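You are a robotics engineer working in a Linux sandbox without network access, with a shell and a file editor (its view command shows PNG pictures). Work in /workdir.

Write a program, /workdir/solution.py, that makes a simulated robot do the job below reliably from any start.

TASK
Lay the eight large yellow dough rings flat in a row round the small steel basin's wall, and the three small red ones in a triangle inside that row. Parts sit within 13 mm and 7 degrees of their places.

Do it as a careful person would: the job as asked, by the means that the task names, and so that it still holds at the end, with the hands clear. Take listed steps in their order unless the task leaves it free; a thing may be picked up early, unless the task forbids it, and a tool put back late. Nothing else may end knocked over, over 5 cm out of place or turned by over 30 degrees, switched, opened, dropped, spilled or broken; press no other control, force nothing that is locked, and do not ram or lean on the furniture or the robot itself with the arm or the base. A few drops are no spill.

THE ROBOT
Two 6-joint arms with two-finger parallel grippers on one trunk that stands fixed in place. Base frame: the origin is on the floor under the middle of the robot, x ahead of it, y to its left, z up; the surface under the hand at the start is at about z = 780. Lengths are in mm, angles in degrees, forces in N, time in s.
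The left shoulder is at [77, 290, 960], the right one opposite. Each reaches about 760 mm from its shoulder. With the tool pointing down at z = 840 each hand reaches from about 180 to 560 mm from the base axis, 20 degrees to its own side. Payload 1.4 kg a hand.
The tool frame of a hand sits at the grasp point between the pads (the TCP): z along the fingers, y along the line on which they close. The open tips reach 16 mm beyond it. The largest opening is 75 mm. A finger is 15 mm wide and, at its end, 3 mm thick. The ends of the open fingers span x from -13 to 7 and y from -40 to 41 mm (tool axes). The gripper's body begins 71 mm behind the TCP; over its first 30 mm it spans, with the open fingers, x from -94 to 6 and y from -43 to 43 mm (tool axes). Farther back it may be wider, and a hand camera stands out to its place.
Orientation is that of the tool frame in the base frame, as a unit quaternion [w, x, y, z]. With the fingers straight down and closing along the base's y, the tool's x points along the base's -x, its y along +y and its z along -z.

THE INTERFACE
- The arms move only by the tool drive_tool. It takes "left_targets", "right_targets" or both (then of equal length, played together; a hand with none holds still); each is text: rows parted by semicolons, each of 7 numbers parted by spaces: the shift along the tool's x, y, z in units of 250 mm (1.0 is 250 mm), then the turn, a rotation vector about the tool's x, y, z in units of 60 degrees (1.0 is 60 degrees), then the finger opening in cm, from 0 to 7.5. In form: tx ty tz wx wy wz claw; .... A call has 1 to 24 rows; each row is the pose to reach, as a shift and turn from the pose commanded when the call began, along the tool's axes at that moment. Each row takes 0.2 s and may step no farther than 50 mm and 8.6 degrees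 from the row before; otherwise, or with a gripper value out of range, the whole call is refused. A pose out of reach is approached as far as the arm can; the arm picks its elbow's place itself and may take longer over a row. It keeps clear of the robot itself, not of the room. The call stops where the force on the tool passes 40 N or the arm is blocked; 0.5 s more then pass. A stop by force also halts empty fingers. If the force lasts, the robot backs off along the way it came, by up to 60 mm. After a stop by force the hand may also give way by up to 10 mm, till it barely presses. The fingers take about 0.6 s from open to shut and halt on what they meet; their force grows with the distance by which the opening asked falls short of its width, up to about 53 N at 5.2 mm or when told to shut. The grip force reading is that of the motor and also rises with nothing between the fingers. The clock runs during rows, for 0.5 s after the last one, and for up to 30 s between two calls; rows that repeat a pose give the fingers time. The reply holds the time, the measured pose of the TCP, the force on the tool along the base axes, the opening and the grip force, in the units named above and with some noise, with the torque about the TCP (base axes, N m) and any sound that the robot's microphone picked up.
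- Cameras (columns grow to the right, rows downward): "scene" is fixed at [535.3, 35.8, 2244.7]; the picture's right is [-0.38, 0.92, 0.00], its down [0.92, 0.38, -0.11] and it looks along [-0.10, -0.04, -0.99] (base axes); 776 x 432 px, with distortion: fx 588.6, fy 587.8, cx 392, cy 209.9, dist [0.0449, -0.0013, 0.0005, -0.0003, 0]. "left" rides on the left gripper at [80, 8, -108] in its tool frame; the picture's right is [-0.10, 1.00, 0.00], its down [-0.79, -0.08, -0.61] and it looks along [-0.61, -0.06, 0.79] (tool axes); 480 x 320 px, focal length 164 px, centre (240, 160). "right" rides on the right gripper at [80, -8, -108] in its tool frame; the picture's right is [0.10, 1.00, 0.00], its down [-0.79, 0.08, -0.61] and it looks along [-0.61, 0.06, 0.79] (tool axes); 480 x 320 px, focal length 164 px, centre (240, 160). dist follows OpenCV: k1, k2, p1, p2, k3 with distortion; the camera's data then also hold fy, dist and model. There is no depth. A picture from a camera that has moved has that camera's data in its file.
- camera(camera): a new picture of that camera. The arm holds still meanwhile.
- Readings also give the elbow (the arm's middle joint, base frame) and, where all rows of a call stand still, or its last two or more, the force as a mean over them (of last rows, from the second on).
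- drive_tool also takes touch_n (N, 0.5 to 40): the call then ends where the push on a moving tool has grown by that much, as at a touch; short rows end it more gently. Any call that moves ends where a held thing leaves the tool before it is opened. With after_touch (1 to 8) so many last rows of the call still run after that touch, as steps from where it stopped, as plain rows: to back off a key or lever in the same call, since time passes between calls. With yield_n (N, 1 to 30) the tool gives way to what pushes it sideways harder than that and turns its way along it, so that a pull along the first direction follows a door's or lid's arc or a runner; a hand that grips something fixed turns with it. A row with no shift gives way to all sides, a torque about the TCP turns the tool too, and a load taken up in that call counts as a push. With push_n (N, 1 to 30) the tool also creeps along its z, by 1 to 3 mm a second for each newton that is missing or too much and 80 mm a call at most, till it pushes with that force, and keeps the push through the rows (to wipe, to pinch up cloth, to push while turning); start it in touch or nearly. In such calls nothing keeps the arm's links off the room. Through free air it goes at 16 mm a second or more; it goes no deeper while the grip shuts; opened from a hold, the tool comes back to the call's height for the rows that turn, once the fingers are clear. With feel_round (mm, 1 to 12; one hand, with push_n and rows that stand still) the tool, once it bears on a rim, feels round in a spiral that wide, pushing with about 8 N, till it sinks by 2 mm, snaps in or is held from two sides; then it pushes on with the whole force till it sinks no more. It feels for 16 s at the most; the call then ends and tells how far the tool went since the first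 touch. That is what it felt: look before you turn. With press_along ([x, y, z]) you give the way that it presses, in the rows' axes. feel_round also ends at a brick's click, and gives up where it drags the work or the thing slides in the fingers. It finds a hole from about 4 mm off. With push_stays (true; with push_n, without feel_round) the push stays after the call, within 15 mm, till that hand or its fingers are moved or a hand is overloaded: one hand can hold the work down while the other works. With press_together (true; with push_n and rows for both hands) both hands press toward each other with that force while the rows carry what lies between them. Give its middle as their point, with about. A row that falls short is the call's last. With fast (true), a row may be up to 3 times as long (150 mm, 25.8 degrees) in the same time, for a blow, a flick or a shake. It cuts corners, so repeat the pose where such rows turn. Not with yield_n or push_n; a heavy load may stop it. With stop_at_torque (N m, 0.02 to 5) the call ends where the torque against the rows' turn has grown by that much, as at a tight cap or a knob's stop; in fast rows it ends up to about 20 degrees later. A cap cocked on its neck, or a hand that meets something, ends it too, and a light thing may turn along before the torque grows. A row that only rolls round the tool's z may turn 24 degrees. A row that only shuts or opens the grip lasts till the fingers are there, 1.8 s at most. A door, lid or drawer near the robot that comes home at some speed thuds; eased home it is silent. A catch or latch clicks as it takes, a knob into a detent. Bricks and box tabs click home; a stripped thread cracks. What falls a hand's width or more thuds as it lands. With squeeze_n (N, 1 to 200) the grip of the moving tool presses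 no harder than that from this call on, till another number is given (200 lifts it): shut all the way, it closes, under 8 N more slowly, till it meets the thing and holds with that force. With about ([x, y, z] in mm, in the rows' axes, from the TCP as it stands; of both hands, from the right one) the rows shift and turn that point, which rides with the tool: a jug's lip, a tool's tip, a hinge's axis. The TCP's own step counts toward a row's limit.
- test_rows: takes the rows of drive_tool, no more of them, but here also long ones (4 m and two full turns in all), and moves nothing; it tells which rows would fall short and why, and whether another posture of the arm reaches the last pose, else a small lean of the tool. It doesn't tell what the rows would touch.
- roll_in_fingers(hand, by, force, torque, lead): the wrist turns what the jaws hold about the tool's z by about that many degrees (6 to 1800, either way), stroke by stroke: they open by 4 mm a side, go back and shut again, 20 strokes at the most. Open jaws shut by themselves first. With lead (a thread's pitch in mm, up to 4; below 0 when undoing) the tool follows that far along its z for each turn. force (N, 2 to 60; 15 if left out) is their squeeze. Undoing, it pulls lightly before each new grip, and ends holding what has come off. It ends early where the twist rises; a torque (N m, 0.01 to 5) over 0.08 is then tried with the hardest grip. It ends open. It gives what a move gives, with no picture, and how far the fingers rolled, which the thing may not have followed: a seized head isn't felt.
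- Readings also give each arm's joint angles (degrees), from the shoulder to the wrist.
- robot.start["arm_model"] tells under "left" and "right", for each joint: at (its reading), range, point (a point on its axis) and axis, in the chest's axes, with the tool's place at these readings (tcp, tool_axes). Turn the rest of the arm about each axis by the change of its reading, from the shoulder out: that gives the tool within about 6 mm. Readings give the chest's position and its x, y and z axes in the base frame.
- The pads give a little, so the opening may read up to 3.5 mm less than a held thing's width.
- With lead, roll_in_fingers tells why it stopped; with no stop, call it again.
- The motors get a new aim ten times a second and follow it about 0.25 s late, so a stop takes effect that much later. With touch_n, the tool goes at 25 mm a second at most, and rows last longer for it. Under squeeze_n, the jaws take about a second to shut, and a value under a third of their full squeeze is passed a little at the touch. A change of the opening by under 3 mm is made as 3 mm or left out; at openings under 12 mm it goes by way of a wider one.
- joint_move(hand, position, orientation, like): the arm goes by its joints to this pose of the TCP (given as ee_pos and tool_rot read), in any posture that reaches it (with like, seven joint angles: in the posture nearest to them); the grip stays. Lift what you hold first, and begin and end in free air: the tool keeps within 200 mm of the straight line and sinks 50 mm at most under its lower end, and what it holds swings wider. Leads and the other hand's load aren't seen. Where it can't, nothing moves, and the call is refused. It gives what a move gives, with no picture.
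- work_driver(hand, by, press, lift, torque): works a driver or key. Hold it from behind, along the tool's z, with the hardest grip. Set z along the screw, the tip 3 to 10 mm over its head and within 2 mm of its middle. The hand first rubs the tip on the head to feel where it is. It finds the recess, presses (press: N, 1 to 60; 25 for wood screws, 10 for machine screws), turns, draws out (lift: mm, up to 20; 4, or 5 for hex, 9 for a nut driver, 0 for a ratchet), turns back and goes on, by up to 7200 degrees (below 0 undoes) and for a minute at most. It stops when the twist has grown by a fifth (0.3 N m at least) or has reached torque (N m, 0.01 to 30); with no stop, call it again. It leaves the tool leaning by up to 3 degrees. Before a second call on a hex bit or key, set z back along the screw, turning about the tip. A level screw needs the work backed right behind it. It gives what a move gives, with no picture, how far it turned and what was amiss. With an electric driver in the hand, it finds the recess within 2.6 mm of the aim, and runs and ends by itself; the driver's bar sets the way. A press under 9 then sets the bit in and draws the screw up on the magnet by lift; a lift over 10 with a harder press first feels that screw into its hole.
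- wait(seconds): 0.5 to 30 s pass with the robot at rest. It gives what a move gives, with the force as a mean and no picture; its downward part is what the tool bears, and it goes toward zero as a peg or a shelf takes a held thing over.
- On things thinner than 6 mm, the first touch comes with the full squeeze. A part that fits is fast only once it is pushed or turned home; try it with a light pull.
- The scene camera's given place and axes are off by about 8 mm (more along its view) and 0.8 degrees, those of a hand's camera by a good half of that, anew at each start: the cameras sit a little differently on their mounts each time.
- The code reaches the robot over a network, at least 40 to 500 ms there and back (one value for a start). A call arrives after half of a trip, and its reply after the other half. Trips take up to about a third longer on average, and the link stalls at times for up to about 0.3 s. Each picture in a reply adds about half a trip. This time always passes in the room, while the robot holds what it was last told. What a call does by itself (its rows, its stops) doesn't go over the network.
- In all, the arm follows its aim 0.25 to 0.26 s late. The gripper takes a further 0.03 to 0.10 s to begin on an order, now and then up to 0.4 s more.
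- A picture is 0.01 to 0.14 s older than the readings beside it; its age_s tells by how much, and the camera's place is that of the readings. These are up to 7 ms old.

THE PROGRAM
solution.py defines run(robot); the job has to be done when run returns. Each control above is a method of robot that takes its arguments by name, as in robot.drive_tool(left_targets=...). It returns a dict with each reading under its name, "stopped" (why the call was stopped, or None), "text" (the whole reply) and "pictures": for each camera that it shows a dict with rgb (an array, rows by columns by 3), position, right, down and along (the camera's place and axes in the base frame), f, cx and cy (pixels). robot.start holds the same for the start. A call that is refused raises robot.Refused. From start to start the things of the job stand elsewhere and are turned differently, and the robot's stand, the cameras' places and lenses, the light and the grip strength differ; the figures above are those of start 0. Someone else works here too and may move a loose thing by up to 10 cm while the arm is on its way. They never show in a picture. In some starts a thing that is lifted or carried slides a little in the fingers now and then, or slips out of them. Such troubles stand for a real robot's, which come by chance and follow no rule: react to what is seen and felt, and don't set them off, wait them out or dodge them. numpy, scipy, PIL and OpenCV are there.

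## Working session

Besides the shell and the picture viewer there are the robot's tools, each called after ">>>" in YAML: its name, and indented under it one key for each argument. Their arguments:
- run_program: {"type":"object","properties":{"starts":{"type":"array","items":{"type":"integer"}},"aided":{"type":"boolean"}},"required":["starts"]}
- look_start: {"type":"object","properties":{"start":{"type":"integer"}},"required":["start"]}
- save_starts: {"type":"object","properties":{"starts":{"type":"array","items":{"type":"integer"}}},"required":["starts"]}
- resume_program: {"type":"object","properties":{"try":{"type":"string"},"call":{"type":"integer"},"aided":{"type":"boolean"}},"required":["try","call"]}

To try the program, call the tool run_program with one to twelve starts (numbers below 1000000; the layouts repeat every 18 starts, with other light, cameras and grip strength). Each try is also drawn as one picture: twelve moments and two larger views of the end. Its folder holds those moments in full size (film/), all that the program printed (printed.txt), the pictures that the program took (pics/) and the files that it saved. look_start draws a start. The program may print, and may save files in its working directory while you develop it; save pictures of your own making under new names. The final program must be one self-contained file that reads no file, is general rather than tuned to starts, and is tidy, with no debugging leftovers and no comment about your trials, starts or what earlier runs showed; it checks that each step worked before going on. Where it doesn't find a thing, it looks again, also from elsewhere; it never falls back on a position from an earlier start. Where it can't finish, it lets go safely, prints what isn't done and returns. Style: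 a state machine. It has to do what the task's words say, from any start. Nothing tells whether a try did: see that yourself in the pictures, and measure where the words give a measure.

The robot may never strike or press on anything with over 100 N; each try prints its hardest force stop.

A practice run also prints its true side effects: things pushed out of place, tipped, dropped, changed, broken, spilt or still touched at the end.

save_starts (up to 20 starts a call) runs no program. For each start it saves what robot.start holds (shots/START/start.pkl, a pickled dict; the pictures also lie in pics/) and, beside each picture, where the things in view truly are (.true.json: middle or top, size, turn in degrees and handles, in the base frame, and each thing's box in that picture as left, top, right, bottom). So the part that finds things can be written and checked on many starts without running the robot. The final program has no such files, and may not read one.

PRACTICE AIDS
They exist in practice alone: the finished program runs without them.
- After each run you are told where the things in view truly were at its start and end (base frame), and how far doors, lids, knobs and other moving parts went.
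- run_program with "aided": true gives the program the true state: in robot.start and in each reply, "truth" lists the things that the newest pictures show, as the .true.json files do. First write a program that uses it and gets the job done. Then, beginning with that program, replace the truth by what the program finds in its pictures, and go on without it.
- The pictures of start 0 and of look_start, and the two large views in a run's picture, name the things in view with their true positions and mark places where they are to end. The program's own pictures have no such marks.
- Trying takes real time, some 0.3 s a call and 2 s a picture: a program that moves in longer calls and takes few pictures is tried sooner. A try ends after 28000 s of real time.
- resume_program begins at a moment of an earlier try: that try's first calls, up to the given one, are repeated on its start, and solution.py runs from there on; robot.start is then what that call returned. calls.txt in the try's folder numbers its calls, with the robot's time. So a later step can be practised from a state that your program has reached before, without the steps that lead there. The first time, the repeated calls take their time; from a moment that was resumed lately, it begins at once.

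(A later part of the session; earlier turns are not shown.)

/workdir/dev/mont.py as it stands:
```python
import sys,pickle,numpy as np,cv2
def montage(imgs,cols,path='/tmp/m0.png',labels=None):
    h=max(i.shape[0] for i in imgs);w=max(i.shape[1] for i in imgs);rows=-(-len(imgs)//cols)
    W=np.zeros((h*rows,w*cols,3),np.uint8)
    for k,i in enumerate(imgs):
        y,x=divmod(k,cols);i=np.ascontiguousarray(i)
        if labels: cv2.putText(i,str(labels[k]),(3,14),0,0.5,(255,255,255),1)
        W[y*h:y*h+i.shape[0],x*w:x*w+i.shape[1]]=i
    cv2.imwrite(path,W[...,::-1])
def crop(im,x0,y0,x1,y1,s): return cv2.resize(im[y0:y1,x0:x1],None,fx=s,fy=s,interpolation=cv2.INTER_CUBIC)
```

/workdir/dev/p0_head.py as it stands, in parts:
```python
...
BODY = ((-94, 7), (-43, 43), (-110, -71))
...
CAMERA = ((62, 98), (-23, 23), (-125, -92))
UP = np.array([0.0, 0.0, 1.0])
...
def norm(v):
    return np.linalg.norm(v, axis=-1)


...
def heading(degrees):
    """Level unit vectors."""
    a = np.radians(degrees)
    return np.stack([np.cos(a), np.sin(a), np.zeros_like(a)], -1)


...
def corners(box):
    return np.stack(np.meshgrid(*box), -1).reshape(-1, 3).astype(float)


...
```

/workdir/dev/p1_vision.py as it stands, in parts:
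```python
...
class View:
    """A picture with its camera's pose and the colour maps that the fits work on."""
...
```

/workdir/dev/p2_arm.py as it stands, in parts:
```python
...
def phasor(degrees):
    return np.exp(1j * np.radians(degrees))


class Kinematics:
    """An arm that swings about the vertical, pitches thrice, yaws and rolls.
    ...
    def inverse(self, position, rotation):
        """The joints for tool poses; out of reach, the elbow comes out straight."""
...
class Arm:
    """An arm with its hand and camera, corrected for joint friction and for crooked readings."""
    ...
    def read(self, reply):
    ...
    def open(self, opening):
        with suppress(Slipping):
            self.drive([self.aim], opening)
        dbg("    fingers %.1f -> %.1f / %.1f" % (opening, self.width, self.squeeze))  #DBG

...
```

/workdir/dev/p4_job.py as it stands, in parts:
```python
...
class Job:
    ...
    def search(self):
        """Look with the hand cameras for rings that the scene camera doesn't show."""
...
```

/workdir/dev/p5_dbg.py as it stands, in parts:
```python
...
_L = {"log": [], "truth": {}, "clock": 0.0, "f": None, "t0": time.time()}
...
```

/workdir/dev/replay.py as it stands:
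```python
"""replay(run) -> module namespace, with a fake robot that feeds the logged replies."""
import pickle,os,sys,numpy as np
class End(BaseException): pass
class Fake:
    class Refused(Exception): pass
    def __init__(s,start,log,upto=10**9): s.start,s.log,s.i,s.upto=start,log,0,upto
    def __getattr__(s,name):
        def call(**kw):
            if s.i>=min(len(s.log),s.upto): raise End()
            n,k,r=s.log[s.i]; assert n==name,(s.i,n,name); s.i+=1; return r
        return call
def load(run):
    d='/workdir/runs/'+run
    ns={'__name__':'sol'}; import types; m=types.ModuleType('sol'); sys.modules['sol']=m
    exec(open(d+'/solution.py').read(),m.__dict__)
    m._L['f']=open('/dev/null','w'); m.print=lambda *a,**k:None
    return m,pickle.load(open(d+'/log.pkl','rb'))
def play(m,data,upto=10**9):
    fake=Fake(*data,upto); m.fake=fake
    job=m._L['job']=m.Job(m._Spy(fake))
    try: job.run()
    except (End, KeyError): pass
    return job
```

View /tmp/m0.png

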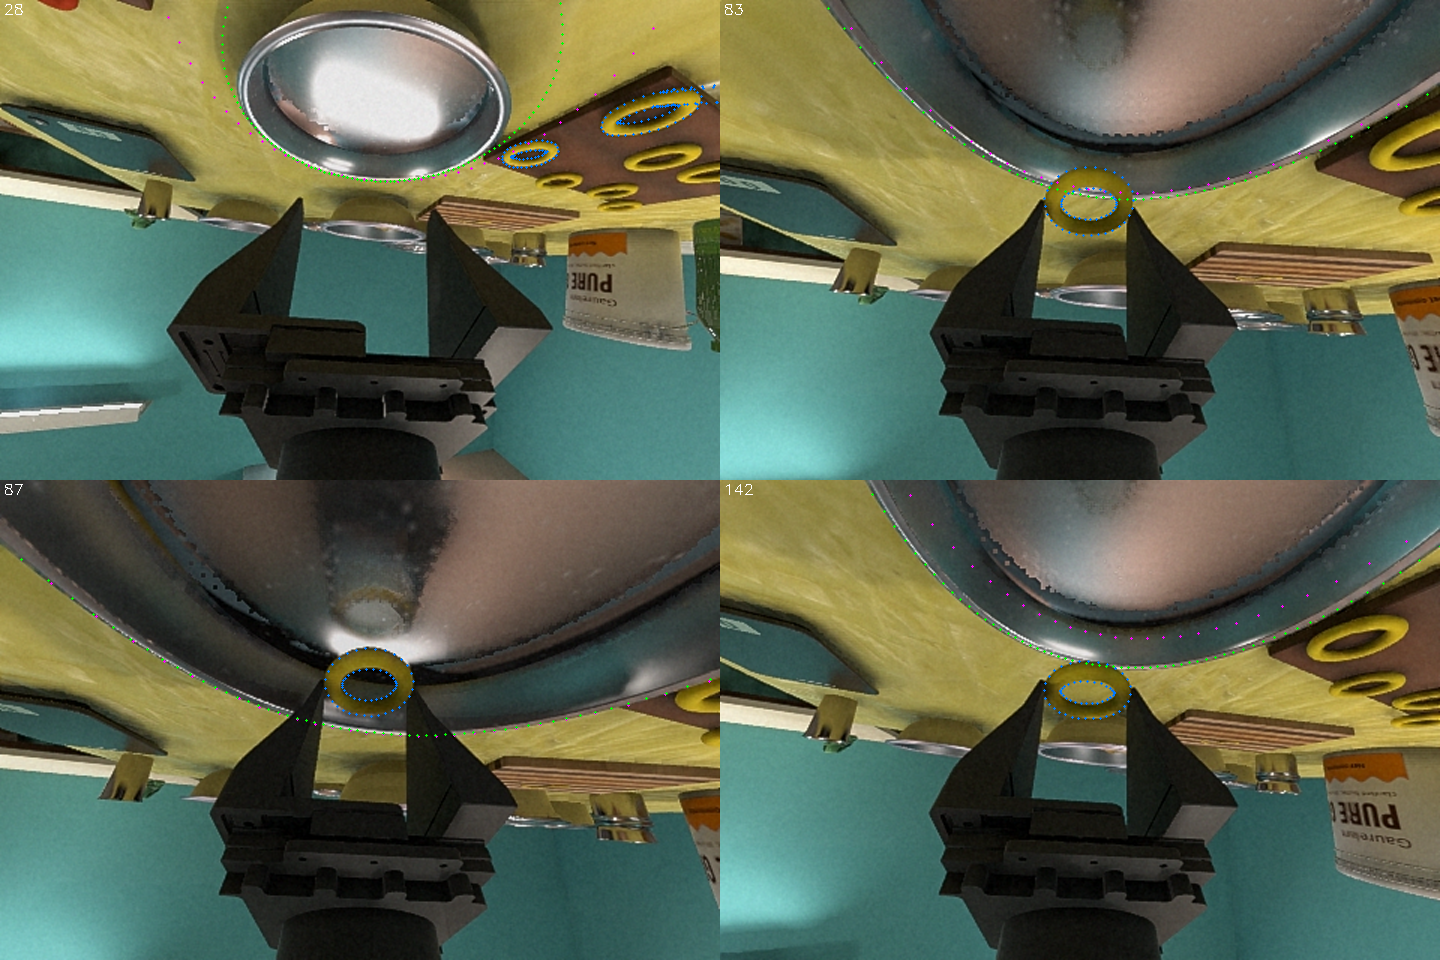

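```bash
cd /workdir/dev; cat > ex_rim.py <<'E'
"""Collect, per run: every hand look (call, side, joints, pose) and every line-up with its truth."""
from replay import *
import time
for run in sys.argv[1:]:
    t0=time.time(); m,data=load(run); rec={'looks':[],'line':[]}
    look0=m.Arm.look
    def look(self):
        v=look0(self); v.call=m.fake.i-1; job=m._L['job']
        rec['looks'].append(dict(call=v.call,side=self.side,joints=self.joints.copy(),position=v.position.copy(),axes=v.axes.copy(),offsets=self.offsets.copy(),shift=self.shift.copy(),mount=self.mount.copy(),mount_axes=self.mount_axes.copy(),width=self.width,basin=job.table.basin.copy(),
            held=self.held and (self.held.kind,self.gripped.centre.copy(),self.gripped.normal.copy()),state=sys._getframe(1).f_code.co_name+'/'+sys._getframe(2).f_code.co_name,
            rings=[(r.kind,r.centre.copy(),r.normal.copy()) for r in job.table.rings],place=job.transfer and job.transfer.place.copy()))
        return v
    m.Arm.look=look
    job=play(m,data)
    o=m._L['off']; a=o(np.zeros(3)); b=o(np.array([1.,0,0]))-a; rec['off']=(complex(*b[:2]),complex(*a[:2]))
    pickle.dump(rec,open('/tmp/rec_%s.pkl'%run,'wb')); print(run,len(rec['looks']),m.fake.i,len(data[1]),'%.0fs'%(time.time()-t0),flush=True)
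E
export OMP_NUM_THREADS=1; (nohup python ex_rim.py 042_start{12,1,3,4,6,8} > /tmp/ex1.txt 2>&1 &); (nohup python ex_rim.py 042_start{2,10,13,15,16,17} > /tmp/ex2.txt 2>&1 &)
cd ../runs; for s in 1 2 3 4 6 8 10 12 13 15 16 17; do echo "-- $s: $(grep -c '== APPROACH' 042_start$s/dbg.txt) appr, $(grep -c '== GRASP' 042_start$s/dbg.txt) grasp, $(grep -c '== LAY' 042_start$s/dbg.txt) lay, rimNone $(grep -c 'rim None$' 042_start$s/dbg.txt), hoverNone $(grep -c 'hover NONE' 042_start$s/dbg.txt), lowNone $(grep -c 'low.*NONE' 042_start$s/dbg.txt) heldNone $(grep -c 'held.*NONE' 042_start$s/dbg.txt) insp $(grep -c '== INSPECT' 042_start$s/dbg.txt) calib $(grep -c '== CALIB' 042_start$s/dbg.txt) slide $(grep -c '== SLIDE' 042_start$s/dbg.txt)"; grep LAYERR 042_start$s/dbg.txt | grep basin\ \\[ | sed 's/.*LAYERR \(.\)[a-z]* basin \[ *\([-0-9.]*\) *\([-0-9.]*\) *\([-0-9.]*\) *\] tilt \([0-9]*\) basin moved \(.*\)/\1 \2 \3 \4 \5 \6/' | awk '{printf "%s%.0f,%.0f%s%s ", $1,($2>0?1:-1)*sqrt($2*$2+$4*$4),$3,($5>3?"t"$5:""),($6>2?"B"$6:"")}'; echo; done
```

```text
-- 1: 45 appr, 17 grasp, 15 lay, rimNone 1, hoverNone 42, lowNone 2 heldNone 7 insp 4 calib 1 slide 1
y-1,6 y0,-1 y-2,-6B3.3 y-2,-1 y-0,-2 y2,-1 y-3,-3 y-7,-2 r8,1 r8,1 r6,1 r1,-3 r-1,-2 
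-- 2: 28 appr, 28 grasp, 25 lay, rimNone 4, hoverNone 1, lowNone 6 heldNone 3 insp 6 calib 2 slide 1
y9,-3 y7,-3 y3,6 y72,36B57.9 y2,-1 y-1,-2B3.1 y16,4 y11,4 y11,2 y14,-2 y3,-5 y-1,-2B3.0 y-5,2B4.3 y-2,1 y-0,3 r1,-4 r3,-6 
-- 3: 17 appr, 17 grasp, 15 lay, rimNone 0, hoverNone 0, lowNone 0 heldNone 6 insp 0 calib 1 slide 0
y2,0 y6,-6 y1,0 y7,4 y5,2 y2,1 y1,-0 y0,-1 y-0,0 y-0,1 r2,1 r-0,1 r-1,-1 
-- 4: 44 appr, 24 grasp, 11 lay, rimNone 0, hoverNone 37, lowNone 3 heldNone 1 insp 1 calib 1 slide 0
y3,2 y5,-7 y1,6 y-0,0 y0,1 y1,0 y1,4 r3,0 r-12,-11t22 r-1,2 r-0,-0 
-- 6: 18 appr, 18 grasp, 10 lay, rimNone 0, hoverNone 0, lowNone 0 heldNone 0 insp 0 calib 1 slide 0
y-0,2 y4,-2 y-1,-2 y1,2 y1,-2 y2,-1 y-0,-1 r0,0 r0,0 r1,-1 
-- 8: 33 appr, 32 grasp, 28 lay, rimNone 5, hoverNone 0, lowNone 16 heldNone 2 insp 0 calib 1 slide 0
y5,-4 y2,-3B3.7 y17,10 y9,9 y6,10 y5,8 y10,8 y8,8 y6,10 y8,7 y8,7 y10,5 y5,9 y6,-5 y6,3 y2,4 
-- 10: 15 appr, 15 grasp, 14 lay, rimNone 0, hoverNone 0, lowNone 2 heldNone 2 insp 0 calib 1 slide 0
y-2,-3 y1,-4 y9,5 y5,2 y3,-1 y-1,2 y3,-1 y1,-0 y-3,-3 r0,-2 r1,0 r4,2 
-- 12: 78 appr, 5 grasp, 5 lay, rimNone 1, hoverNone 73, lowNone 0 heldNone 0 insp 0 calib 1 slide 1
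y9,2 y13,2 y10,5 y13,3 
-- 13: 15 appr, 15 grasp, 16 lay, rimNone 3, hoverNone 0, lowNone 0 heldNone 3 insp 0 calib 1 slide 0
y9,0 y6,-3 y2,-5 y-1,1 y1,-1 y0,-0 y-0,0 y1,-1 r1,-3 r1,1 r-0,-2 
-- 15: 12 appr, 12 grasp, 12 lay, rimNone 0, hoverNone 0, lowNone 0 heldNone 5 insp 0 calib 1 slide 0
y0,4 y3,1 y4,0 y1,2 y-0,-1 y2,-1 y1,0 y-2,0 r2,-3 r2,-0 r-3,-1 
-- 16: 13 appr, 13 grasp, 12 lay, rimNone 1, hoverNone 0, lowNone 0 heldNone 4 insp 3 calib 1 slide 0
y-2,-3 y1,3 y4,-0 y0,1 y3,-3 y-0,0 y2,4 r3,0 r1,-1 r-4,6 
-- 17: 33 appr, 31 grasp, 16 lay, rimNone 1, hoverNone 2, lowNone 13 heldNone 4 insp 1 calib 1 slide 0
y1,4 y13,-4 y5,-3 y2,2 y0,1 y2,3 y0,-4 y3,2B5.9 r5,0 r1,1 r1,9 r2,3 
```

```bash
cd /workdir/runs; f() { grep -v "fingers\|near\|in basin\|STOPPED" 042_start$1/dbg.txt | sed 's/phase {[^}]*}//; s/  */ /g' | cut -c1-175; }; echo S6; f 6 | grep -A9 "transfer.*\[ *2[0-9][0-9]\.[0-9] 1[0-9][0-9]\." | head -48; echo S4; f 4 | grep -A8 "transfer.*\[ *2[0-9][0-9]\.[0-9] 3[0-9][0-9]\." | head -40
```

```text
S6
 transfer right yellow [236.1 158.7 792.7] tilt 21 -> [439.2 -95.3 789. ] cost 0.5 slant -15 wrist [ -0.8 -4.8 103.4] tries 0
== APPROACH t=171 call=81
 hover d [-5.2 -4.1 -2.5] tilt 22 dir -172 q 0.75 guess tilt 21 dir 178 true d [-0.4 -0.2 1.3] tilt 22
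== GRASP t=189 call=86
 low 26 miss [ 3. -0.7 -21.3] d [-0.2 0.1 -0.7] tilt 23 dir -175 q 0.74 guess tilt 22 dir -172 true d [-0.4 -0.2 0.7] tilt 22
 low 13 miss [ 4.3 -1.7 -36.6] d [ 0.1 -0.1 -0.1] tilt 23 dir -176 q 0.75 guess tilt 22 dir -172 true d [-0.4 -0.2 0.7] tilt 22
 stop at 68.5
 down [ 13.3 -14.1 -105.2] True bend 30
== SURVEY t=209 call=98
 table [386.2 -42.3] 11 placed 1 basin err [0.3 0.2] TRUE r76.0/a-1/z789.0/t0
--
 transfer right yellow [235.9 159. 793.3] tilt 22 -> [333.8 10.1 789. ] cost 2.6 slant -10 wrist [ -5.3 -10.6 101.8] tries 1
== APPROACH t=502 call=247
 hover d [-1.8 -1.2 -5. ] tilt 22 dir -167 q 0.76 guess tilt 22 dir -172 true d [-0.2 -0.5 -0.3] tilt 22
== GRASP t=520 call=252
 low 26 miss [ 6. -1.9 -26.8] d [-0.1 0.4 -1.9] tilt 22 dir -164 q 0.78 guess tilt 22 dir -167 true d [-0.2 -0.5 -0.2] tilt 22
 low 13 miss [ 9.5 -3.8 -41.5] d [-0. -0.2 0.1] tilt 22 dir -170 q 0.78 guess tilt 22 dir -167 true d [-0.2 -0.5 -0.2] tilt 22
 stop at 70.6
 down [ 24.7 -13.5 -98.8] True bend 42
== SURVEY t=539 call=264
 table [386.8 -42.9] 11 placed 6 basin err [0.9 0.6] TRUE r76.4/a-136/z789.0/t0 r74.1/a-92/z789.0/t0 r74.3/a47/z789.0/t0 r76.0/a0/z789.0/t0 r76.1/a92/z789.0/t0 r71.4/a-44/z789
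--
 transfer left yellow [235.9 158.9 793.3] tilt 23 -> [311.8 -43.1 789. ] cost 4.4 slant -15 wrist [ -6. 8.6 -102.3] tries 3
== APPROACH t=640 call=313
 hover d [-0.8 0.5 -0.4] tilt 23 dir -176 q 0.80 guess tilt 23 dir -174 true d [-0.2 -0.4 -0.3] tilt 22
== GRASP t=658 call=318
 low 26 miss [ 3.2 1.5 -13.7] d [-0.3 -0.8 0.7] tilt 22 dir -175 q 0.81 guess tilt 23 dir -176 true d [-0.2 -0.4 -0.6] tilt 22
 low 13 miss [ 5.9 0.8 -27.1] d [0.5 0.2 0.8] tilt 22 dir -176 q 0.82 guess tilt 23 dir -176 true d [-0.2 -0.4 -0.6] tilt 22
 down [ 16.8 8.5 -75. ] True bend 30
== SURVEY t=673 call=327
 table [386.8 -43.1] 11 placed 7 basin err [0.9 0.4] TRUE r77.1/a-136/z789.0/t0 r74.1/a-92/z789.0/t0 r74.3/a47/z789.0/t0 r74.3/a137/z789.0/t0 r76.0/a0/z789.0/t0 r76.1/a92/z789
== DECIDE t=682 call=331
--
 transfer left yellow [235.9 158.9 793.7] tilt 24 -> [311.8 -43.1 789. ] cost 4.4 slant -15 wrist [ -5.9 10. -101.2] tries 5
== APPROACH t=723 call=349
 hover d [-0.6 0.3 -0.9] tilt 23 dir -175 q 0.79 guess tilt 24 dir -173 true d [-0.1 -0.4 -0.7] tilt 22
== GRASP t=740 call=354
 low 26 miss [ 3.8 1.8 -15.2] d [-0.2 -1. 1. ] tilt 22 dir -175 q 0.80 guess tilt 23 dir -175 true d [-0.1 -0.4 -0.3] tilt 22
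 low 13 miss [ 6.7 1.5 -27.5] d [0.3 0.2 0.2] tilt 22 dir -174 q 0.81 guess tilt 23 dir -175 true d [-0.1 -0.4 -0.3] tilt 22
 down [ 20.1 7.8 -76. ] True bend 31
== SURVEY t=755 call=363
 table [386.8 -43.1] 11 placed 7 basin err [0.9 0.5] TRUE r77.1/a-136/z789.0/t0 r74.1/a-92/z789.0/t0 r74.3/a47/z789.0/t0 r74.3/a137/z789.0/t0 r76.0/a0/z789.0/t0 r76.1/a92/z789
== DECIDE t=765 call=367
 transfer left yellow [235.9 158.7 793.3] tilt 23 -> [311.8 -43.1 789. ] cost 4.4 slant -15 wrist [ -6.1 8.5 -102.4] tries 6
== APPROACH t=765 call=367
 hover d [0. 0.3 0.7] tilt 23 dir -174 q 0.78 guess tilt 23 dir -175 true d [-0.1 -0.3 -0.3] tilt 22
== GRASP t=782 call=372
 low 26 miss [ 1.8 2. -13.7] d [-0.9 -0.9 0.2] tilt 22 dir -176 q 0.78 guess tilt 23 dir -174 true d [-0.1 -0.3 -0.5] tilt 22
S4
 transfer left yellow [247.2 363.8 797. ] tilt 0 -> [341.6 -80.1 789. ] cost 0.3 slant -5 wrist [ -5.9 -5. -37.2] tries 0
== APPROACH t=554 call=311
 hover d [-2.3 1.1 0.8] tilt 42 dir 143 q 0.79 guess tilt 0 dir 0 true d [ 0.3 0. -3. ] tilt 23
 transfer left yellow [247.2 363.8 799.4] tilt 42 -> [341.6 -80.1 789. ] cost 2.0 slant -20 wrist [ 7. -25.1 108.6] tries 1
 hover d [0.9 1.1 0.7] tilt 26 dir 133 q 0.82 guess tilt 42 dir 143 true d [ 0.3 0. -5.4] tilt 23
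 transfer left yellow [247.2 363.8 794.6] tilt 26 -> [341.6 -80.1 789. ] cost 0.9 slant -15 wrist [ 2.5 -13.8 104.7] tries 1
 hover d [ 0.9 -1.3 0.4] tilt 25 dir 133 q 0.88 guess tilt 26 dir 133 true d [ 0.3 0. -0.6] tilt 23
== GRASP t=577 call=320
 low 26 miss [ 2.8 -0.4 -3.6] d [0.2 2. 0.5] tilt 24 dir 134 q 0.88 guess tilt 25 dir 133 true d [ 0.3 0. -0.1] tilt 23
 low 13 miss [ 6.2 1.2 -15.2] d [ 0.1 -0.5 0.7] tilt 24 dir 133 q 0.89 guess tilt 25 dir 133 true d [ 0.3 0. -0.1] tilt 23
 stop at 30.9
 down [ 12.8 2.2 -50.6] True bend 27
== SURVEY t=590 call=331
 table [ 394.6 -133.1] 11 placed 6 basin err [ 0.9 -1.3] TRUE r76.4/a-135/z789.0/t0 r72.9/a47/z789.0/t0 r77.0/a-91/z789.0/t0 r75.0/a91/z789.0/t0 r74.0/a0/z789.0/t0 r69.4/a-47/
--
 transfer left yellow [247.1 363.9 794.1] tilt 25 -> [ 319.6 -133.4 789. ] cost 3.2 slant -15 wrist [ 2. -12.7 106.9] tries 1
== APPROACH t=645 call=363
 hover d [-0.2 0.8 2.9] tilt 24 dir 131 q 0.86 guess tilt 25 dir 133 true d [ 0.3 -0. -0.1] tilt 23
== GRASP t=656 call=367
 low 26 miss [ 1.1 -1.1 -1.1] d [-0.1 1.5 0.7] tilt 23 dir 131 q 0.88 guess tilt 24 dir 131 true d [ 0.3 -0. 0.2] tilt 23
 low 13 miss [ 3.7 0.2 -12. ] d [0.2 0.1 0.1] tilt 23 dir 131 q 0.87 guess tilt 24 dir 131 true d [ 0.3 -0. 0.2] tilt 23
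 stop at 25.4
 down [ 9.4 3.7 -45.6] True bend 26
== SURVEY t=669 call=378
--
 transfer left yellow [247.1 363.8 793.8] tilt 24 -> [ 319.6 -133.4 789. ] cost 3.2 slant -15 wrist [ 2.6 -11.9 107.7] tries 2
== APPROACH t=677 call=382
 hover d [0. 0.5 3.5] tilt 24 dir 133 q 0.86 guess tilt 24 dir 131 true d [0.3 0. 0.2] tilt 23
== GRASP t=688 call=386
 low 26 miss [ 0.2 -1.5 -0.4] d [0.2 1.5 1.8] tilt 23 dir 134 q 0.88 guess tilt 24 dir 133 true d [0.3 0. 0.1] tilt 23
 low 13 miss [ 2.8 -1.2 -10.8] d [ 0.6 -0.3 1.3] tilt 24 dir 132 q 0.85 guess tilt 24 dir 133 true d [0.3 0. 0.1] tilt 23
 stop at 22.6
 down [ 6.5 4.5 -39.5] True bend 26
== SURVEY t=701 call=397
--
 transfer left yellow [247.1 363.8 793.9] tilt 24 -> [ 319.6 -133.4 789. ] cost 3.2 slant -15 wrist [ 2. -12.2 107.4] tries 3
== APPROACH t=708 call=401
 hover d [-0. 0.8 2.8] tilt 24 dir 133 q 0.87 guess tilt 24 dir 133 true d [ 0.3 -0. 0.1] tilt 23
== GRASP t=720 call=405
 low 26 miss [ 0.3 -0.6 0. ] d [-0.2 1.2 1.1] tilt 23 dir 133 q 0.86 guess tilt 24 dir 133 true d [ 0.3 -0. 0.2] tilt 23
```

```bash
cd /workdir/dev; cat /tmp/ex1.txt /tmp/ex2.txt; python - <<'E'
import pickle,numpy as np
st,log=pickle.load(open('/workdir/runs/042_start4/log.pkl','rb'))
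for i in range(383,393):
    n,k,r=log[i]
    if n=='camera': continue
    rows=k.get('left_targets','').split(';')
    print(i,n,len(rows),{a:b for a,b in k.items() if 'targets' not in a},np.round(np.array(rows[-1].split(),float)*[250,250,250,60,60,60,10],1),r['left_ee_pos'],r['left_joint angles'],r['left_wrist_force'],r['stopped'])
print(log[388][2]['text'][:700]); print(log[391][2]['text'][:500])
print(st['arm_model']['left']['range'])
E
```

```text
383 drive_tool 24 {} [ 109.  -167.4   74.6    5.3    5.1  -24.1   69.4] [255.2, 404.5, 931.3] [-42.1, -3.5, 0.0, 120.5, 65.1, 83.9, 54.1] [2.6, 1.3, 1.5] None
384 drive_tool 13 {} [ 42.5  27.8  70.9  -1.2   5.8 -49.1  69.4] [243.7, 355.5, 864.8] [-39.6, -14.8, 0.0, 147.4, 49.9, 78.4, 107.7] [1.8, 2.5, 0.5] None
386 drive_tool 6 {} [-12.5  -5.3  34.3  -1.5  -0.4   0.   69.4] [244.4, 361.5, 831.8] [-41.1, -8.0, 0.0, 151.4, 39.4, 78.3, 107.0] [-0.7, 0.1, 1.3] None
388 drive_tool 5 {} [-3.3 -0.9 11.3  0.  -0.   0.  69.4] [245.0, 361.9, 830.7] [-41.0, -7.6, 0.0, 151.4, 38.9, 78.3, 107.1] [-0.1, -0.6, 1.6] None
390 drive_tool 3 {} [  3.5  -1.4 -10.4   0.3  -0.4  -0.3  69.4] [243.8, 359.8, 830.9] [-40.7, -7.7, 0.0, 151.4, 39.5, 78.3, 107.2] [-0.5, 0.7, -2.0] None
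391 drive_tool 12 {'touch_n': 2.0} [-5.5  2.  23.4 -0.3  0.4  0.3 69.4] [245.6, 361.6, 830.4] [-40.8, -7.5, 0.0, 151.4, 38.7, 78.4, 107.1] [0.7, 0.1, -0.8] stopped in row 6 (left hand): the force on the tool changed by as much as was asked; the commanded pose now lies on the row's line, as far along as the tool got
392 drive_tool 3 {} [ 0.8  3.5  4.1 -0.7  0.7  0.7 69.4] [244.1, 359.8, 829.4] [-40.9, -7.5, 0.0, 151.8, 38.6, 78.1, 107.0] [0.3, 0.3, 2.4] None
clock: 691.5
left_ee_pos: [245.0, 361.9, 830.7]
left_tool_rot: [0.075, 0.957, -0.271, 0.072]
left_wrist_force: [-0.1, -0.6, 1.6]
left_wrist_torque: [0.0, 0.07, 0.03]
left_gripper_width: 69.4
left_gripper_force: 0.1
left_joint angles: [-41.0, -7.6, 0.0, 151.4, 38.9, 78.3, 107.1]
left_elbow: [49.1, 290.1, 1221.9]
left hand out of reach, approached as far as the arm can: row 2 (row 2: the arm would meet the robot's body; short by 4.0 mm and 0.0 degrees)
right_ee_pos: [126.1, -555.2, 1010.0]
right_tool_rot: [-0.003, 0.609, 0.793, -0.008]
right_wrist_force: [-0.6, -0.5, 0.1]
right_wrist_torque: [0.0, -0.03, -0.03]
right_gripper_width: 57.3
right_gripper_force: 0.1
right_joint angles: [-74.9, 7.8,
clock: 694.9
left_ee_pos: [245.6, 361.6, 830.4]
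left_tool_rot: [0.074, 0.957, -0.272, 0.072]
left_wrist_force: [0.7, 0.1, -0.8]
left_wrist_torque: [0.04, 0.02, 0.01]
left_gripper_width: 69.4
left_gripper_force: 0.0
left_joint angles: [-40.8, -7.5, 0.0, 151.4, 38.7, 78.4, 107.1]
left_elbow: [49.0, 289.9, 1222.0]
right_ee_pos: [126.1, -555.2, 1010.0]
right_tool_rot: [-0.003, 0.61, 0.793, -0.008]
right_wrist_force: [-0.2, 0.6, -0.1]
right_wrist_torque: [0.0, 0.0, 0.01]
right_gripper_width: 57.3
rig
[[-148.0, 173.0], [-88.0, 118.0], [0.0, 0.0], [2.0, 175.0], [-88.0, 88.0], [2.0, 178.0], [-118.0, 118.0]]
```

```bash
cd /workdir/dev; python - <<'E'
import pickle,numpy as np,glob,re,collections
np.set_printoptions(precision=0,suppress=True,linewidth=170)
for d in sorted(glob.glob('/workdir/runs/042_*')):
    st,log=pickle.load(open(d+'/log.pkl','rb')); seen=[]; ok=[]
    for i,(n,k,r) in enumerate(log):
        if n!='drive_tool': continue
        side='left' if 'left_targets' in k else 'right'; j=np.array(r[side+'_joint angles'])
        m=re.search(r'out of reach.*\((row.*)\)',r['text'])
        if m:
            if not any(abs(j-s).max()<6 for s in seen): seen.append(j); print(d[-7:],i,side,j[[0,1,3,4,5,6]],np.array(r[side+'_ee_pos']),m.group(1)[:95])
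        else: ok.append(j)
    ok=np.array(ok); print('   max elbow ok',ok[np.argmax(ok[:,3])][[0,1,3,4,5,6]])
E
```

```text
_start1 496 right [26. 73. 19. 65. 90.  2.] [574. -41. 855.] row 6: the arm can't take that pose from this posture; short by 6.0 mm and 0.0 degrees
   max elbow ok [ 34. -14. 144.  13.  88.  -0.]
start10 80 right [16. 75. 20. 75. 89. -1.] [ 563. -152.  824.] row 4: the arm can't take that pose from this posture; short by 6.0 mm and 1.0 degrees
   max elbow ok [  9. -16. 148.   6.  87.  55.]
   max elbow ok [ 12.   1. 134.   4.  89.  51.]
   max elbow ok [ -6. -39. 150.  34.  92.  56.]
   max elbow ok [ 21. -23. 149.  12.  92. -58.]
   max elbow ok [  5. -26. 149.  18.  95.  -0.]
start17 16 left [ 23. -30. 142.  43.  88.   3.] [241. 216. 918.] row 18: the arm would meet the robot's body; short by 5.0 mm and 3.0 degrees
start17 26 left [  1.  -4. 101.  86.  95.   4.] [ 257.  308. 1014.] row 11: joint 4 at its end (1 is at the shoulder); short by 15.0 mm and 3.0 degrees
start17 142 right [ 78.  44.  76.  56. 108. -84.] [243. 124. 859.] row 4: the arm would meet the robot's body; short by 22.0 mm and 0.0 degrees
start17 154 right [ 79.  58.  16.  85. 107. -84.] [ 255.  207. 1011.] row 3: joint 4 at its end (1 is at the shoulder); short by 5.0 mm and 1.0 degrees
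start17 222 right [  76.   41.   83.   53.  101. -105.] [244. 119. 843.] row 4: the arm would meet the robot's body; short by 6.0 mm and 0.0 degrees
start17 233 right [ 79.  29.  68.  86.  96. -52.] [178.  42. 990.] row 16: joint 4 at its end (1 is at the shoulder); short by 9.0 mm and 4.0 degrees
start17 331 right [66. 72. 19. 65. 91. -5.] [298. 222. 863.] row 1: the arm can't take that pose from this posture; short by 13.0 mm and 1.0 degrees
start17 385 right [  69.   38.   89.   56.   81. -104.] [221.  77. 824.] row 2: the arm would meet the robot's body; short by 7.0 mm and 0.0 degrees
start17 392 right [ 75.  20.  74.  87.  87. -38.] [ 161.    4. 1007.] row 19: joint 4 at its end (1 is at the shoulder); short by 4.0 mm and 2.0 degrees
start17 540 right [ 71.  38.  84.  59.  86. -78.] [223.  77. 846.] row 4: the arm would meet the robot's body; short by 15.0 mm and 0.0 degrees
start17 551 right [ 73.  30.  65.  87.  88. -49.] [196.  38. 984.] row 12: joint 4 at its end (1 is at the shoulder); short by 18.0 mm and 7.0 degrees
start17 626 right [-23.  -0. 152.  10.  76.  -9.] [ 277. -355.  799.] row 5: the arm would meet the robot's body; short by 5.0 mm and 0.0 degrees
start17 644 right [-18.  -4. 156.   7.  88.  10.] [ 273. -356.  799.] row 4: the arm would meet the robot's body; short by 4.0 mm and 0.0 degrees
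start17 659 right [-14. -11. 159.   7.  98.  25.] [ 268. -356.  808.] row 3: the arm would meet the robot's body; short by 3.0 mm and 0.0 degrees
start17 679 right [ -8. -18. 163.   8. 109.  44.] [ 264. -354.  817.] row 2: the arm would meet the robot's body; short by 6.0 mm and 0.0 degrees
start17 688 right [-9.  7. 87. 86. 90.  1.] [ 313. -340. 1023.] row 13: joint 4 at its end (1 is at the shoulder); short by 5.0 mm and 2.0 degrees
start17 716 right [-16.  -9. 158.   6.  94.  18.] [ 271. -356.  805.] row 2: the arm would meet the robot's body; short by 3.0 mm and 0.0 degrees
start17 731 right [ -6. -11. 158.  10. 110.  32.] [ 271. -356.  813.] row 3: the arm would meet the robot's body; short by 7.0 mm and 0.0 degrees
   max elbow ok [ -8. -10. 165.  -1. 110.  49.]
   max elbow ok [ 12. -14. 146.   7.  88.  59.]
   max elbow ok [  6. -26. 150.  23.  86.  58.]
_start4 44 right [ -4. -34. 146.  36.  89. -12.] [ 273. -323.  917.] row 15: the arm would meet the robot's body; short by 11.0 mm and 3.0 degrees
_start4 49 right [ -8. -32. 145.  36.  88.   1.] [ 274. -326.  917.] row 8: the arm would meet the robot's body; short by 7.0 mm and 0.0 degrees
_start4 68 right [ 68.  60.  51.  67.  80. -78.] [260. 156. 813.] row 4: the arm would meet the robot's body; short by 5.0 mm and 0.0 degrees
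_start4 85 right [ 66.  34.  96.  46.  80. -80.] [236.  63. 823.] row 2: the arm would meet the robot's body; short by 4.0 mm and 0.0 degrees
_start4 204 right [73. 63. 45. 45. 89. -2.] [232. 252. 831.] row 3: the arm would meet the robot's body; short by 4.0 mm and 0.0 degrees
_start4 211 right [72. 67. 18. 65. 89. -2.] [236. 256. 909.] row 1: the arm can't take that pose from this posture; short by 11.0 mm and 1.0 degrees
_start4 320 left [-43.  -9. 152.  40.  76. 105.] [244. 359. 836.] row 5: the arm would meet the robot's body; short by 3.0 mm and 0.0 degrees
_start4 331 left [-41.   8.  85.  86.  89.   8.] [ 264.  466. 1027.] row 23: joint 4 at its end (1 is at the shoulder); short by 6.0 mm and 3.0 degrees
_start4 398 left [-41.   9.  85.  86.  89.   2.] [ 261.  471. 1025.] row 1: joint 4 at its end (1 is at the shoulder); short by 4.0 mm and 2.0 degrees
   max elbow ok [-41.  -9. 152.  39.  78. 107.]
_start6 17 left [  1. -30. 142.  44.  92.  -4.] [254. 305. 914.] row 17: the arm would meet the robot's body; short by 4.0 mm and 6.0 degrees
_start6 23 left [ 31. -42. 154.  47.  89. -58.] [211. 248. 886.] row 18: the arm would meet the robot's body; short by 11.0 mm and 2.0 degrees
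_start6 25 left [  18.  -46.  154.   54.   89. -100.] [227. 290. 895.] row 5: the arm would meet the robot's body; short by 8.0 mm and 6.0 degrees
_start6 44 right [ 17. -38. 147.  38.  88. -15.] [ 255. -248.  917.] row 13: the arm would meet the robot's body; short by 13.0 mm and 5.0 degrees
_start6 86 right [  78.   49.   66.   64.   95. -103.] [219. 156. 848.] row 4: the arm would meet the robot's body; short by 13.0 mm and 0.0 degrees
_start6 98 right [  78.   56.   27.   87.   95. -102.] [227. 202. 970.] row 5: joint 4 at its end (1 is at the shoulder); short by 19.0 mm and 5.0 degrees
_start6 252 right [  80.   44.   76.   55.  100. -102.] [217. 155. 854.] row 4: the arm would meet the robot's body; short by 17.0 mm and 0.0 degrees
_start6 264 right [ 83.  34.  57.  87.  97. -59.] [ 170.   89. 1000.] row 14: joint 4 at its end (1 is at the shoulder); short by 9.0 mm and 4.0 degrees
_start6 301 left [ 57. -12. 148.  37.  99. -90.] [228. 168. 851.] row 4: the arm would meet the robot's body; short by 12.0 mm and 0.0 degrees
_start6 310 left [ 54.   6.  85.  86.  91. -13.] [ 224.   97. 1033.] row 18: joint 4 at its end (1 is at the shoulder); short by 6.0 mm and 3.0 degrees
_start6 318 left [  57.  -12.  151.   36.   99. -102.] [228. 168. 844.] row 4: the arm would meet the robot's body; short by 7.0 mm and 0.0 degrees
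   max elbow ok [  18.  -46.  154.   54.   89. -102.]
   max elbow ok [-13. -18. 150.   9.  94. -56.]
```

```bash
cd /workdir/dev; cat > an_body.py <<'E'
from mont import *
import glob,re,types,json
exec(''.join(open(f).read() for f in ('p0_head.py','p1_vision.py','p2_arm.py')))
np.set_printoptions(precision=0,suppress=True,linewidth=190)
rows=[]
for d in sorted(glob.glob('/workdir/runs/042_*')):
    st,log=pickle.load(open(d+'/log.pkl','rb')); K={s:Kinematics(st,s) for s in('left','right')}
    for i,(n,k,r) in enumerate(log):
        if n!='drive_tool': continue
        side='left' if 'left_targets' in k else 'right'; kin=K[side]
        R=Rotation.from_quat(np.roll(r[side+'_tool_rot'],-1)).as_matrix(); p=np.array(r[side+'_ee_pos']); j=kin.inverse(p,R)
        nrows=k[side+'_targets'].count(';')+1
        m=re.search(r'as far as the arm can: rows? ([\d, -]+).*robot.s body',r['text'])
        rows.append((d[-7:],i,side,j,p,R,bool(m),kin,re.search(r'out of reach[^\n]*',r['text']).group(0)[42:] if m else '',nrows))
pickle.dump([(a,b,c,j,p,R,m,t,n) for a,b,c,j,p,R,m,k,t,n in rows],open('/tmp/body.pkl','wb'))
def parts(kin,j,p,R):
    az,up,fo,pi,_,_=kin.gearing@j+kin.zero
    c=np.cumsum([kin.shoulder,kin.upper*phasor(up),kin.fore*phasor(fo),kin.link*phasor(pi)])
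    return kin.base+np.outer(c.imag,heading(az))+np.outer(c.real,UP)
last=None
for name,i,side,j,p,R,m,kin,t,n in rows:
    if m and (last is None or abs(last-j).max()>5):
        last=j; c=parts(kin,j,p,R); b=p+corners(BODY)@R.T
        print(name,i,side[0],'elbow',c[1],'p4',c[2],'wrist',c[3],'cam',p+R@[80,0,-108],'body',b[np.argmin(b[:,0])],'tcp',p,t[:14],n)
v=View(pickle.load(open('/workdir/shots/0/start.pkl','rb'))['pictures']['scene'])
for z in (850,880,910):
    o=[]
    for px in ((266,58),(598,192),(634,105)):
        ray=v.axes@np.r_[(np.array(px)-v.middle)/v.focal,1]; o.append(v.position+ray*(z-v.position[2])/ray[2])
    print(z,*o)
print(pickle.load(open('/workdir/shots/0/start.pkl','rb'))['arm_model']['left']['point'])
E
python an_body.py; cat /tmp/ex1.txt /tmp/ex2.txt
```

```text
start17 16 l elbow [ -43.  344. 1188.] p4 [ 187.  246. 1154.] wrist [ 215.  234. 1087.] cam [132. 262. 982.] body [ 178.  199. 1016.] tcp [241. 216. 918.]  can: row 18 ( 24
start17 142 r elbow [ 102. -101. 1150.] p4 [ 151.  135. 1078.] wrist [ 152.  139. 1004.] cam [282. 101. 985.] body [112. 113. 932.] tcp [243. 124. 859.]  can: row 4 (r 7
start17 222 r elbow [ 108. -112. 1159.] p4 [ 167.  117. 1071.] wrist [167. 120. 997.] cam [301. 120. 965.] body [130.  77. 932.] tcp [244. 119. 843.]  can: row 4 (r 8
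start17 385 r elbow [ 124. -130. 1169.] p4 [ 206.   87. 1069.] wrist [205.  83. 995.] cam [317.  69. 918.] body [136.  45. 910.] tcp [221.  77. 824.]  can: row 2 (r 6
start17 540 r elbow [ 119. -127. 1168.] p4 [ 196.  100. 1088.] wrist [ 196.   99. 1014.] cam [299.  36. 949.] body [125.  88. 923.] tcp [223.  77. 846.]  can: row 4 (r 7
start17 626 r elbow [  76. -307. 1224.] p4 [ 232. -373. 1037.] wrist [ 254. -382.  967.] cam [ 163. -349.  870.] body [ 222. -407.  890.] tcp [ 277. -355.  799.]  can: row 5 (r 8
start17 644 r elbow [  60. -300. 1223.] p4 [ 222. -354. 1038.] wrist [ 248. -363.  969.] cam [ 169. -310.  870.] body [ 208. -382.  894.] tcp [ 273. -356.  799.]  can: row 4 (r 8
start17 659 r elbow [  29. -292. 1219.] p4 [ 205. -337. 1043.] wrist [ 235. -344.  976.] cam [ 173. -284.  870.] body [ 195. -360.  901.] tcp [ 268. -356.  808.]  can: row 3 (r 5
start17 679 r elbow [  -3. -291. 1211.] p4 [ 187. -317. 1046.] wrist [ 220. -322.  980.] cam [ 187. -255.  865.] body [ 184. -332.  901.] tcp [ 264. -354.  817.]  can: row 2 (r 6
start17 716 r elbow [  40. -294. 1221.] p4 [ 210. -342. 1041.] wrist [ 240. -351.  974.] cam [ 171. -295.  869.] body [ 200. -369.  898.] tcp [ 271. -356.  805.]  can: row 2 (r 8
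start17 731 r elbow [  31. -297. 1220.] p4 [ 214. -316. 1047.] wrist [ 244. -318.  979.] cam [ 182. -271.  866.] body [ 200. -343.  907.] tcp [ 271. -356.  813.]  can: row 3 (r 5
start17 753 r elbow [  18. -295. 1217.] p4 [ 190. -317. 1033.] wrist [ 222. -321.  967.] cam [ 197. -249.  853.] body [ 186. -326.  887.] tcp [ 266. -353.  804.]  can: row 1 (r 3
_start4 44 r elbow [ -66. -290. 1180.] p4 [ 183. -309. 1144.] wrist [ 222. -313. 1081.] cam [ 148. -331.  967.] body [ 204. -278. 1003.] tcp [ 273. -323.  917.]  can: row 15 ( 19
_start4 49 r elbow [ -59. -282. 1184.] p4 [ 188. -319. 1145.] wrist [ 226. -325. 1082.] cam [ 151. -310.  968.] body [ 205. -363. 1006.] tcp [ 274. -326.  917.]  can: row 8 (r 17
_start4 68 r elbow [ 154.  -70. 1093.] p4 [ 249.  161. 1059.] wrist [250. 164. 985.] cam [342. 101. 905.] body [171. 165. 900.] tcp [260. 156. 813.]  can: row 4 (r 6
_start4 85 r elbow [ 128. -146. 1179.] p4 [ 219.   62. 1068.] wrist [221.  66. 994.] cam [315.   5. 915.] body [144.  70. 908.] tcp [236.  63. 823.]  can: row 2 (r 9
_start4 204 r elbow [ 136.  -57. 1082.] p4 [ 211.  183. 1065.] wrist [222. 215. 999.] cam [200. 135. 890.] body [175. 208. 925.] tcp [232. 252. 831.]  can: row 3 (r 5
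_start4 320 l elbow [  45.  286. 1221.] p4 [ 188.  419. 1062.] wrist [185. 417. 988.] cam [297. 342. 959.] body [128. 394. 926.] tcp [244. 359. 836.]  can: row 5 (r 7
_start6 17 l elbow [ -53.  302. 1188.] p4 [ 196.  297. 1151.] wrist [ 226.  296. 1083.] cam [137. 308. 980.] body [ 200.  259. 1009.] tcp [254. 305. 914.]  can: row 17 ( 24
_start6 23 l elbow [ -75.  381. 1155.] p4 [ 139.  252. 1119.] wrist [ 161.  238. 1050.] cam [182. 348. 970.] body [135. 176. 995.] tcp [211. 248. 886.]  can: row 18 ( 21
_start6 25 l elbow [-100.  351. 1145.] p4 [ 139.  274. 1122.] wrist [ 160.  268. 1052.] cam [ 234.  371. 1001.] body [116. 238. 983.] tcp [227. 290. 895.]  can: row 5 (r 24
_start6 44 r elbow [ -75. -341. 1169.] p4 [ 165. -268. 1143.] wrist [ 202. -257. 1080.] cam [ 144. -306.  967.] body [ 173. -235. 1001.] tcp [ 255. -248.  917.]  can: row 13 ( 18
_start6 86 r elbow [ 107.  -86. 1133.] p4 [ 161.  155. 1084.] wrist [ 161.  156. 1010.] cam [289. 157. 963.] body [115. 199. 950.] tcp [219. 156. 848.]  can: row 4 (r 8
_start6 252 r elbow [  97. -101. 1150.] p4 [ 141.  138. 1082.] wrist [ 142.  145. 1009.] cam [275. 150. 976.] body [103. 190. 946.] tcp [217. 155. 854.]  can: row 4 (r 7
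_start6 301 l elbow [  41.  328. 1218.] p4 [ 156.  151. 1081.] wrist [ 161.  144. 1007.] cam [273. 213. 970.] body [107. 152. 940.] tcp [228. 168. 851.]  can: row 4 (r 7
_start6 318 l elbow [  40.  331. 1218.] p4 [ 154.  157. 1074.] wrist [ 158.  151. 1001.] cam [282. 197. 964.] body [106. 173. 934.] tcp [228. 168. 844.]  can: row 4 (r 7
_start6 336 l elbow [  39.  331. 1218.] p4 [ 152.  160. 1071.] wrist [155. 154. 997.] cam [283. 189. 962.] body [106. 183. 931.] tcp [227. 170. 842.]  can: row 3 (r 6
_start6 354 l elbow [  40.  332. 1218.] p4 [ 152.  156. 1075.] wrist [ 156.  150. 1002.] cam [280. 196. 968.] body [105. 171. 934.] tcp [228. 167. 847.]  can: row 3 (r 6
850 [ 166. -451.  850.] [166. 417. 850.] [-68. 424. 850.]
880 [ 173. -440.  880.] [174. 409. 880.] [-55. 416. 880.]
910 [ 181. -430.  910.] [182. 401. 910.] [-42. 407. 910.]
[[60.0, 300.0, -40.9], [77.3, 290.0, 0.0], [77.3, 290.0, 0.0], [130.1, 259.7, 256.9], [347.9, 134.5, 280.1], [382.6, 114.6, 206.4], [348.4, 133.8, 170.8]]
```

```bash
cd /workdir/dev; cat > an_body2.py <<'E'
from mont import *
exec(''.join(open(f).read() for f in ('p0_head.py',)))
np.set_printoptions(precision=0,suppress=True,linewidth=190)
D=pickle.load(open('/tmp/body.pkl','rb'))
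D=[d for d in D if d[4][0]<330]
P=np.array([d[4] for d in D]);R=np.array([d[5] for d in D]);B=np.array([d[6] for d in D]);other=np.array([len(d[7])>0 for d in D])
import re
lastrow=np.array([d[6] and True for d in D])
def dense(box): return corners([np.linspace(a,b,3) for a,b in box])
for name,H in (('all',np.vstack([corners(BODY),corners(CAMERA)])),):
    pts=P[:,None]+H@R.swapaxes(1,2)
    best=[]
    for X0 in range(90,200,10):
        for Z1 in range(820,930,10):
            d=np.hypot(np.maximum(pts[...,0]-X0,0),np.maximum(pts[...,2]-Z1,0))-np.minimum(np.maximum(X0-pts[...,0],0),np.maximum(Z1-pts[...,2],0))
            d=np.where(abs(pts[...,1])<450,d,999).min(1)
            low=P[:,2]<870
            for mg in range(0,60,3):
                best.append((np.sum((d>mg)&B&low)*3+np.sum((d<mg)&~B&low),X0,Z1,mg,np.sum((d>mg)&B&low),np.sum((d<mg)&~B&low)))
    best.sort(); print(name,np.sum(B&low),np.sum(~B&low),best[:8])
_,X0,Z1,mg,*_=best[0]
d=np.hypot(np.maximum(pts[...,0]-X0,0),np.maximum(pts[...,2]-Z1,0))-np.minimum(np.maximum(X0-pts[...,0],0),np.maximum(Z1-pts[...,2],0)); d=np.where(abs(pts[...,1])<450,d,999)
k=d.argmin(1); d=d.min(1)
print('blocked',np.sort(d[B&low])); print('free',np.sort(d[~B&low])[:70])
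base=np.array([[60,300 if x[2]=='left' else -300] for x in D])
r=norm(pts[...,:2]-base[:,None]).min(1)
print('high blocked r',np.sort(r[B&~low])); print('high free r',np.sort(r[~B&~low&(P[:,2]<960)])[:40]); print('low free r',np.sort(r[~B&low])[:20])
for i in np.where(B&low&(d>mg))[0]: print(D[i][:3],P[i],d[i])
E
python an_body2.py; cat /tmp/ex1.txt /tmp/ex2.txt; ps aux | grep ex_rim | head
```

```text
all 75 557 [(np.int64(133), 90, 860, 54, np.int64(24), np.int64(61)), (np.int64(133), 100, 850, 57, np.int64(17), np.int64(82)), (np.int64(133), 110, 860, 45, np.int64(17), np.int64(82)), (np.int64(138), 100, 860, 48, np.int64(22), np.int64(72)), (np.int64(138), 110, 870, 39, np.int64(19), np.int64(81)), (np.int64(139), 100, 860, 45, np.int64(31), np.int64(46)), (np.int64(139), 100, 860, 51, np.int64(19), np.int64(82)), (np.int64(139), 110, 850, 54, np.int64(17), np.int64(88))]
blocked [40. 41. 42. 42. 43. 43. 43. 43. 43. 43. 43. 43. 44. 44. 44. 48. 48. 48. 48. 48. 48. 48. 48. 49. 49. 49. 50. 50. 51. 51. 51. 51. 52. 52. 52. 52. 52. 52. 52. 52. 52. 52. 53. 53. 53. 53. 53.
 54. 54. 54. 54. 55. 56. 58. 58. 59. 59. 59. 60. 60. 62. 62. 64. 67. 68. 70. 71. 71. 72. 72. 74. 74. 85. 86. 90.]
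free [38. 38. 38. 39. 39. 39. 42. 42. 43. 43. 44. 44. 45. 45. 46. 46. 47. 47. 48. 48. 48. 48. 49. 49. 50. 50. 50. 51. 51. 51. 51. 51. 51. 51. 51. 52. 52. 52. 52. 52. 52. 52. 52. 52. 52. 52. 53.
 53. 53. 53. 53. 53. 53. 54. 54. 54. 54. 54. 54. 54. 54. 54. 54. 54. 54. 54. 54. 55. 55. 55.]
high blocked r [52. 54. 55. 58. 58. 59. 63. 70. 82. 84.]
high free r [ 56.  56.  58.  58.  58.  62.  62.  69.  75.  79.  82.  86.  86.  86.  92.  93.  93.  93.  95.  95. 107. 107. 108. 108. 108. 109. 113. 113. 114. 114. 114. 114. 114. 115. 115. 116. 116.
 117. 117. 117.]
low free r [73. 74. 74. 75. 76. 76. 76. 77. 77. 78. 78. 79. 79. 79. 79. 80. 80. 80. 80. 81.]
('start17', 222, 'right') [244. 119. 843.] 58.31460244839381
('start17', 224, 'right') [240. 122. 843.] 54.54282466613732
('start17', 229, 'right') [241. 116. 843.] 55.56731731356212
('start17', 385, 'right') [221.  77. 824.] 67.7665233749304
('start17', 388, 'right') [219.  78. 824.] 67.19377520716387
('start17', 540, 'right') [223.  77. 846.] 72.21133865794373
('start17', 542, 'right') [223.  77. 844.] 70.69564632583135
('start17', 545, 'right') [224.  79. 844.] 70.99085514637515
('start17', 547, 'right') [223.  79. 843.] 70.3416642293619
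('start17', 679, 'right') [ 264. -354.  817.] 64.20771995135915
('start17', 682, 'right') [ 261. -352.  815.] 61.57432235968006
('start17', 684, 'right') [ 261. -352.  815.] 61.591593231238924
('start17', 731, 'right') [ 271. -356.  813.] 60.12416746923135
('start17', 736, 'right') [ 269. -358.  811.] 59.465124602679516
('start17', 753, 'right') [ 266. -353.  804.] 74.05442780994667
('_start4', 68, 'right') [260. 156. 813.] 89.93936491197007
('_start4', 85, 'right') [236.  63. 823.] 72.07560507562941
('_start4', 190, 'right') [237.  62. 824.] 74.18150891225712
('_start4', 204, 'right') [232. 252. 831.] 85.96718308445259
('_start4', 207, 'right') [232. 252. 831.] 85.23598162844871
('_start6', 86, 'right') [219. 156. 848.] 58.380099059307426
('_start6', 88, 'right') [218. 157. 850.] 59.53076941149697
('_start6', 93, 'right') [216. 161. 851.] 59.3287619528529
('_start6', 94, 'right') [216. 161. 850.] 59.10515708164664
042_start2 231 927 927 71s
agent     9878  0.0  0.0   4320  2648 ?        S    19:52   0:00 grep ex_rim
```

```bash
cd /workdir/dev; cat > an_body3.py <<'E'
from mont import *
exec(''.join(open(f).read() for f in ('p0_head.py',)))
from scipy.optimize import differential_evolution
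np.set_printoptions(precision=0,suppress=True,linewidth=190)
D=pickle.load(open('/tmp/body.pkl','rb'))
D=[d for d in D if d[4][0]<310 and d[4][2]<875]
P=np.array([d[4] for d in D]);R=np.array([d[5] for d in D]);B=np.array([d[6] for d in D])
def dist(x):
    pts=P[:,None]+np.array([[x[0],0,x[1]],[x[2],0,x[3]]])@R.swapaxes(1,2)
    q=np.stack([pts[...,0]-x[6],pts[...,2]-x[7]],-1)
    return (norm(np.maximum(q,0))+np.minimum(q.max(-1),0)-x[4:6])
def loss(x):
    d=dist(x).min(1)
    return np.sum(np.minimum(abs(d[B]),15))+np.sum(np.minimum(np.maximum(-d[~B],0),15))*2
for seed in range(3):
    r=differential_evolution(loss,[(-100,0),(-200,-50),(40,110),(-150,-60),(10,100),(10,80),(130,190),(820,920)],seed=seed,maxiter=300,tol=1e-4)
    d=dist(r.x).min(1); print(r.x,r.fun); print(' blocked',np.sort(d[B])[::3]); print(' free',np.sort(d[~B])[:30])
E
python an_body3.py
```

```text
[ -18.  -92.   65. -138.   72.   32.  163.  871.] 225.69500055797334
 blocked [-7. -4. -3. -3. -2. -1. -0. -0. -0. -0.  0.  0.  0.  1.  1.  1.  2.  2.  2.  2.  3.  6.  7. 11. 12.]
 free [-1. -1. -0. -0. -0. -0. -0. -0.  0.  0.  0.  0.  0.  0.  0.  0.  0.  0.  0.  1.  1.  1.  1.  1.  1.  1.  1.  1.  1.  1.]
[ -18.  -92.   65. -137.   72.   32.  163.  871.] 225.80323008077187
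 blocked [-7. -4. -3. -3. -2. -1. -0. -0. -0. -0.  0.  0.  0.  1.  1.  1.  2.  2.  2.  2.  3.  6.  7. 10. 12.]
 free [-1. -1. -0. -0. -0. -0. -0. -0.  0.  0.  0.  0.  0.  0.  0.  0.  0.  0.  0.  0.  1.  1.  1.  1.  1.  1.  1.  1.  1.  1.]
[ -18.  -93.   64. -138.   71.   31.  164.  873.] 225.70902795663847
 blocked [-7. -4. -3. -3. -3. -1. -0. -0. -0. -0.  0.  0.  0.  1.  1.  1.  2.  2.  2.  2.  3.  6.  7. 10. 12.]
 free [-1. -1. -0. -0. -0. -0. -0. -0. -0.  0.  0.  0.  0.  0.  0.  0.  0.  0.  0.  0.  1.  1.  1.  1.  1.  1.  1.  1.  1.  2.]
```

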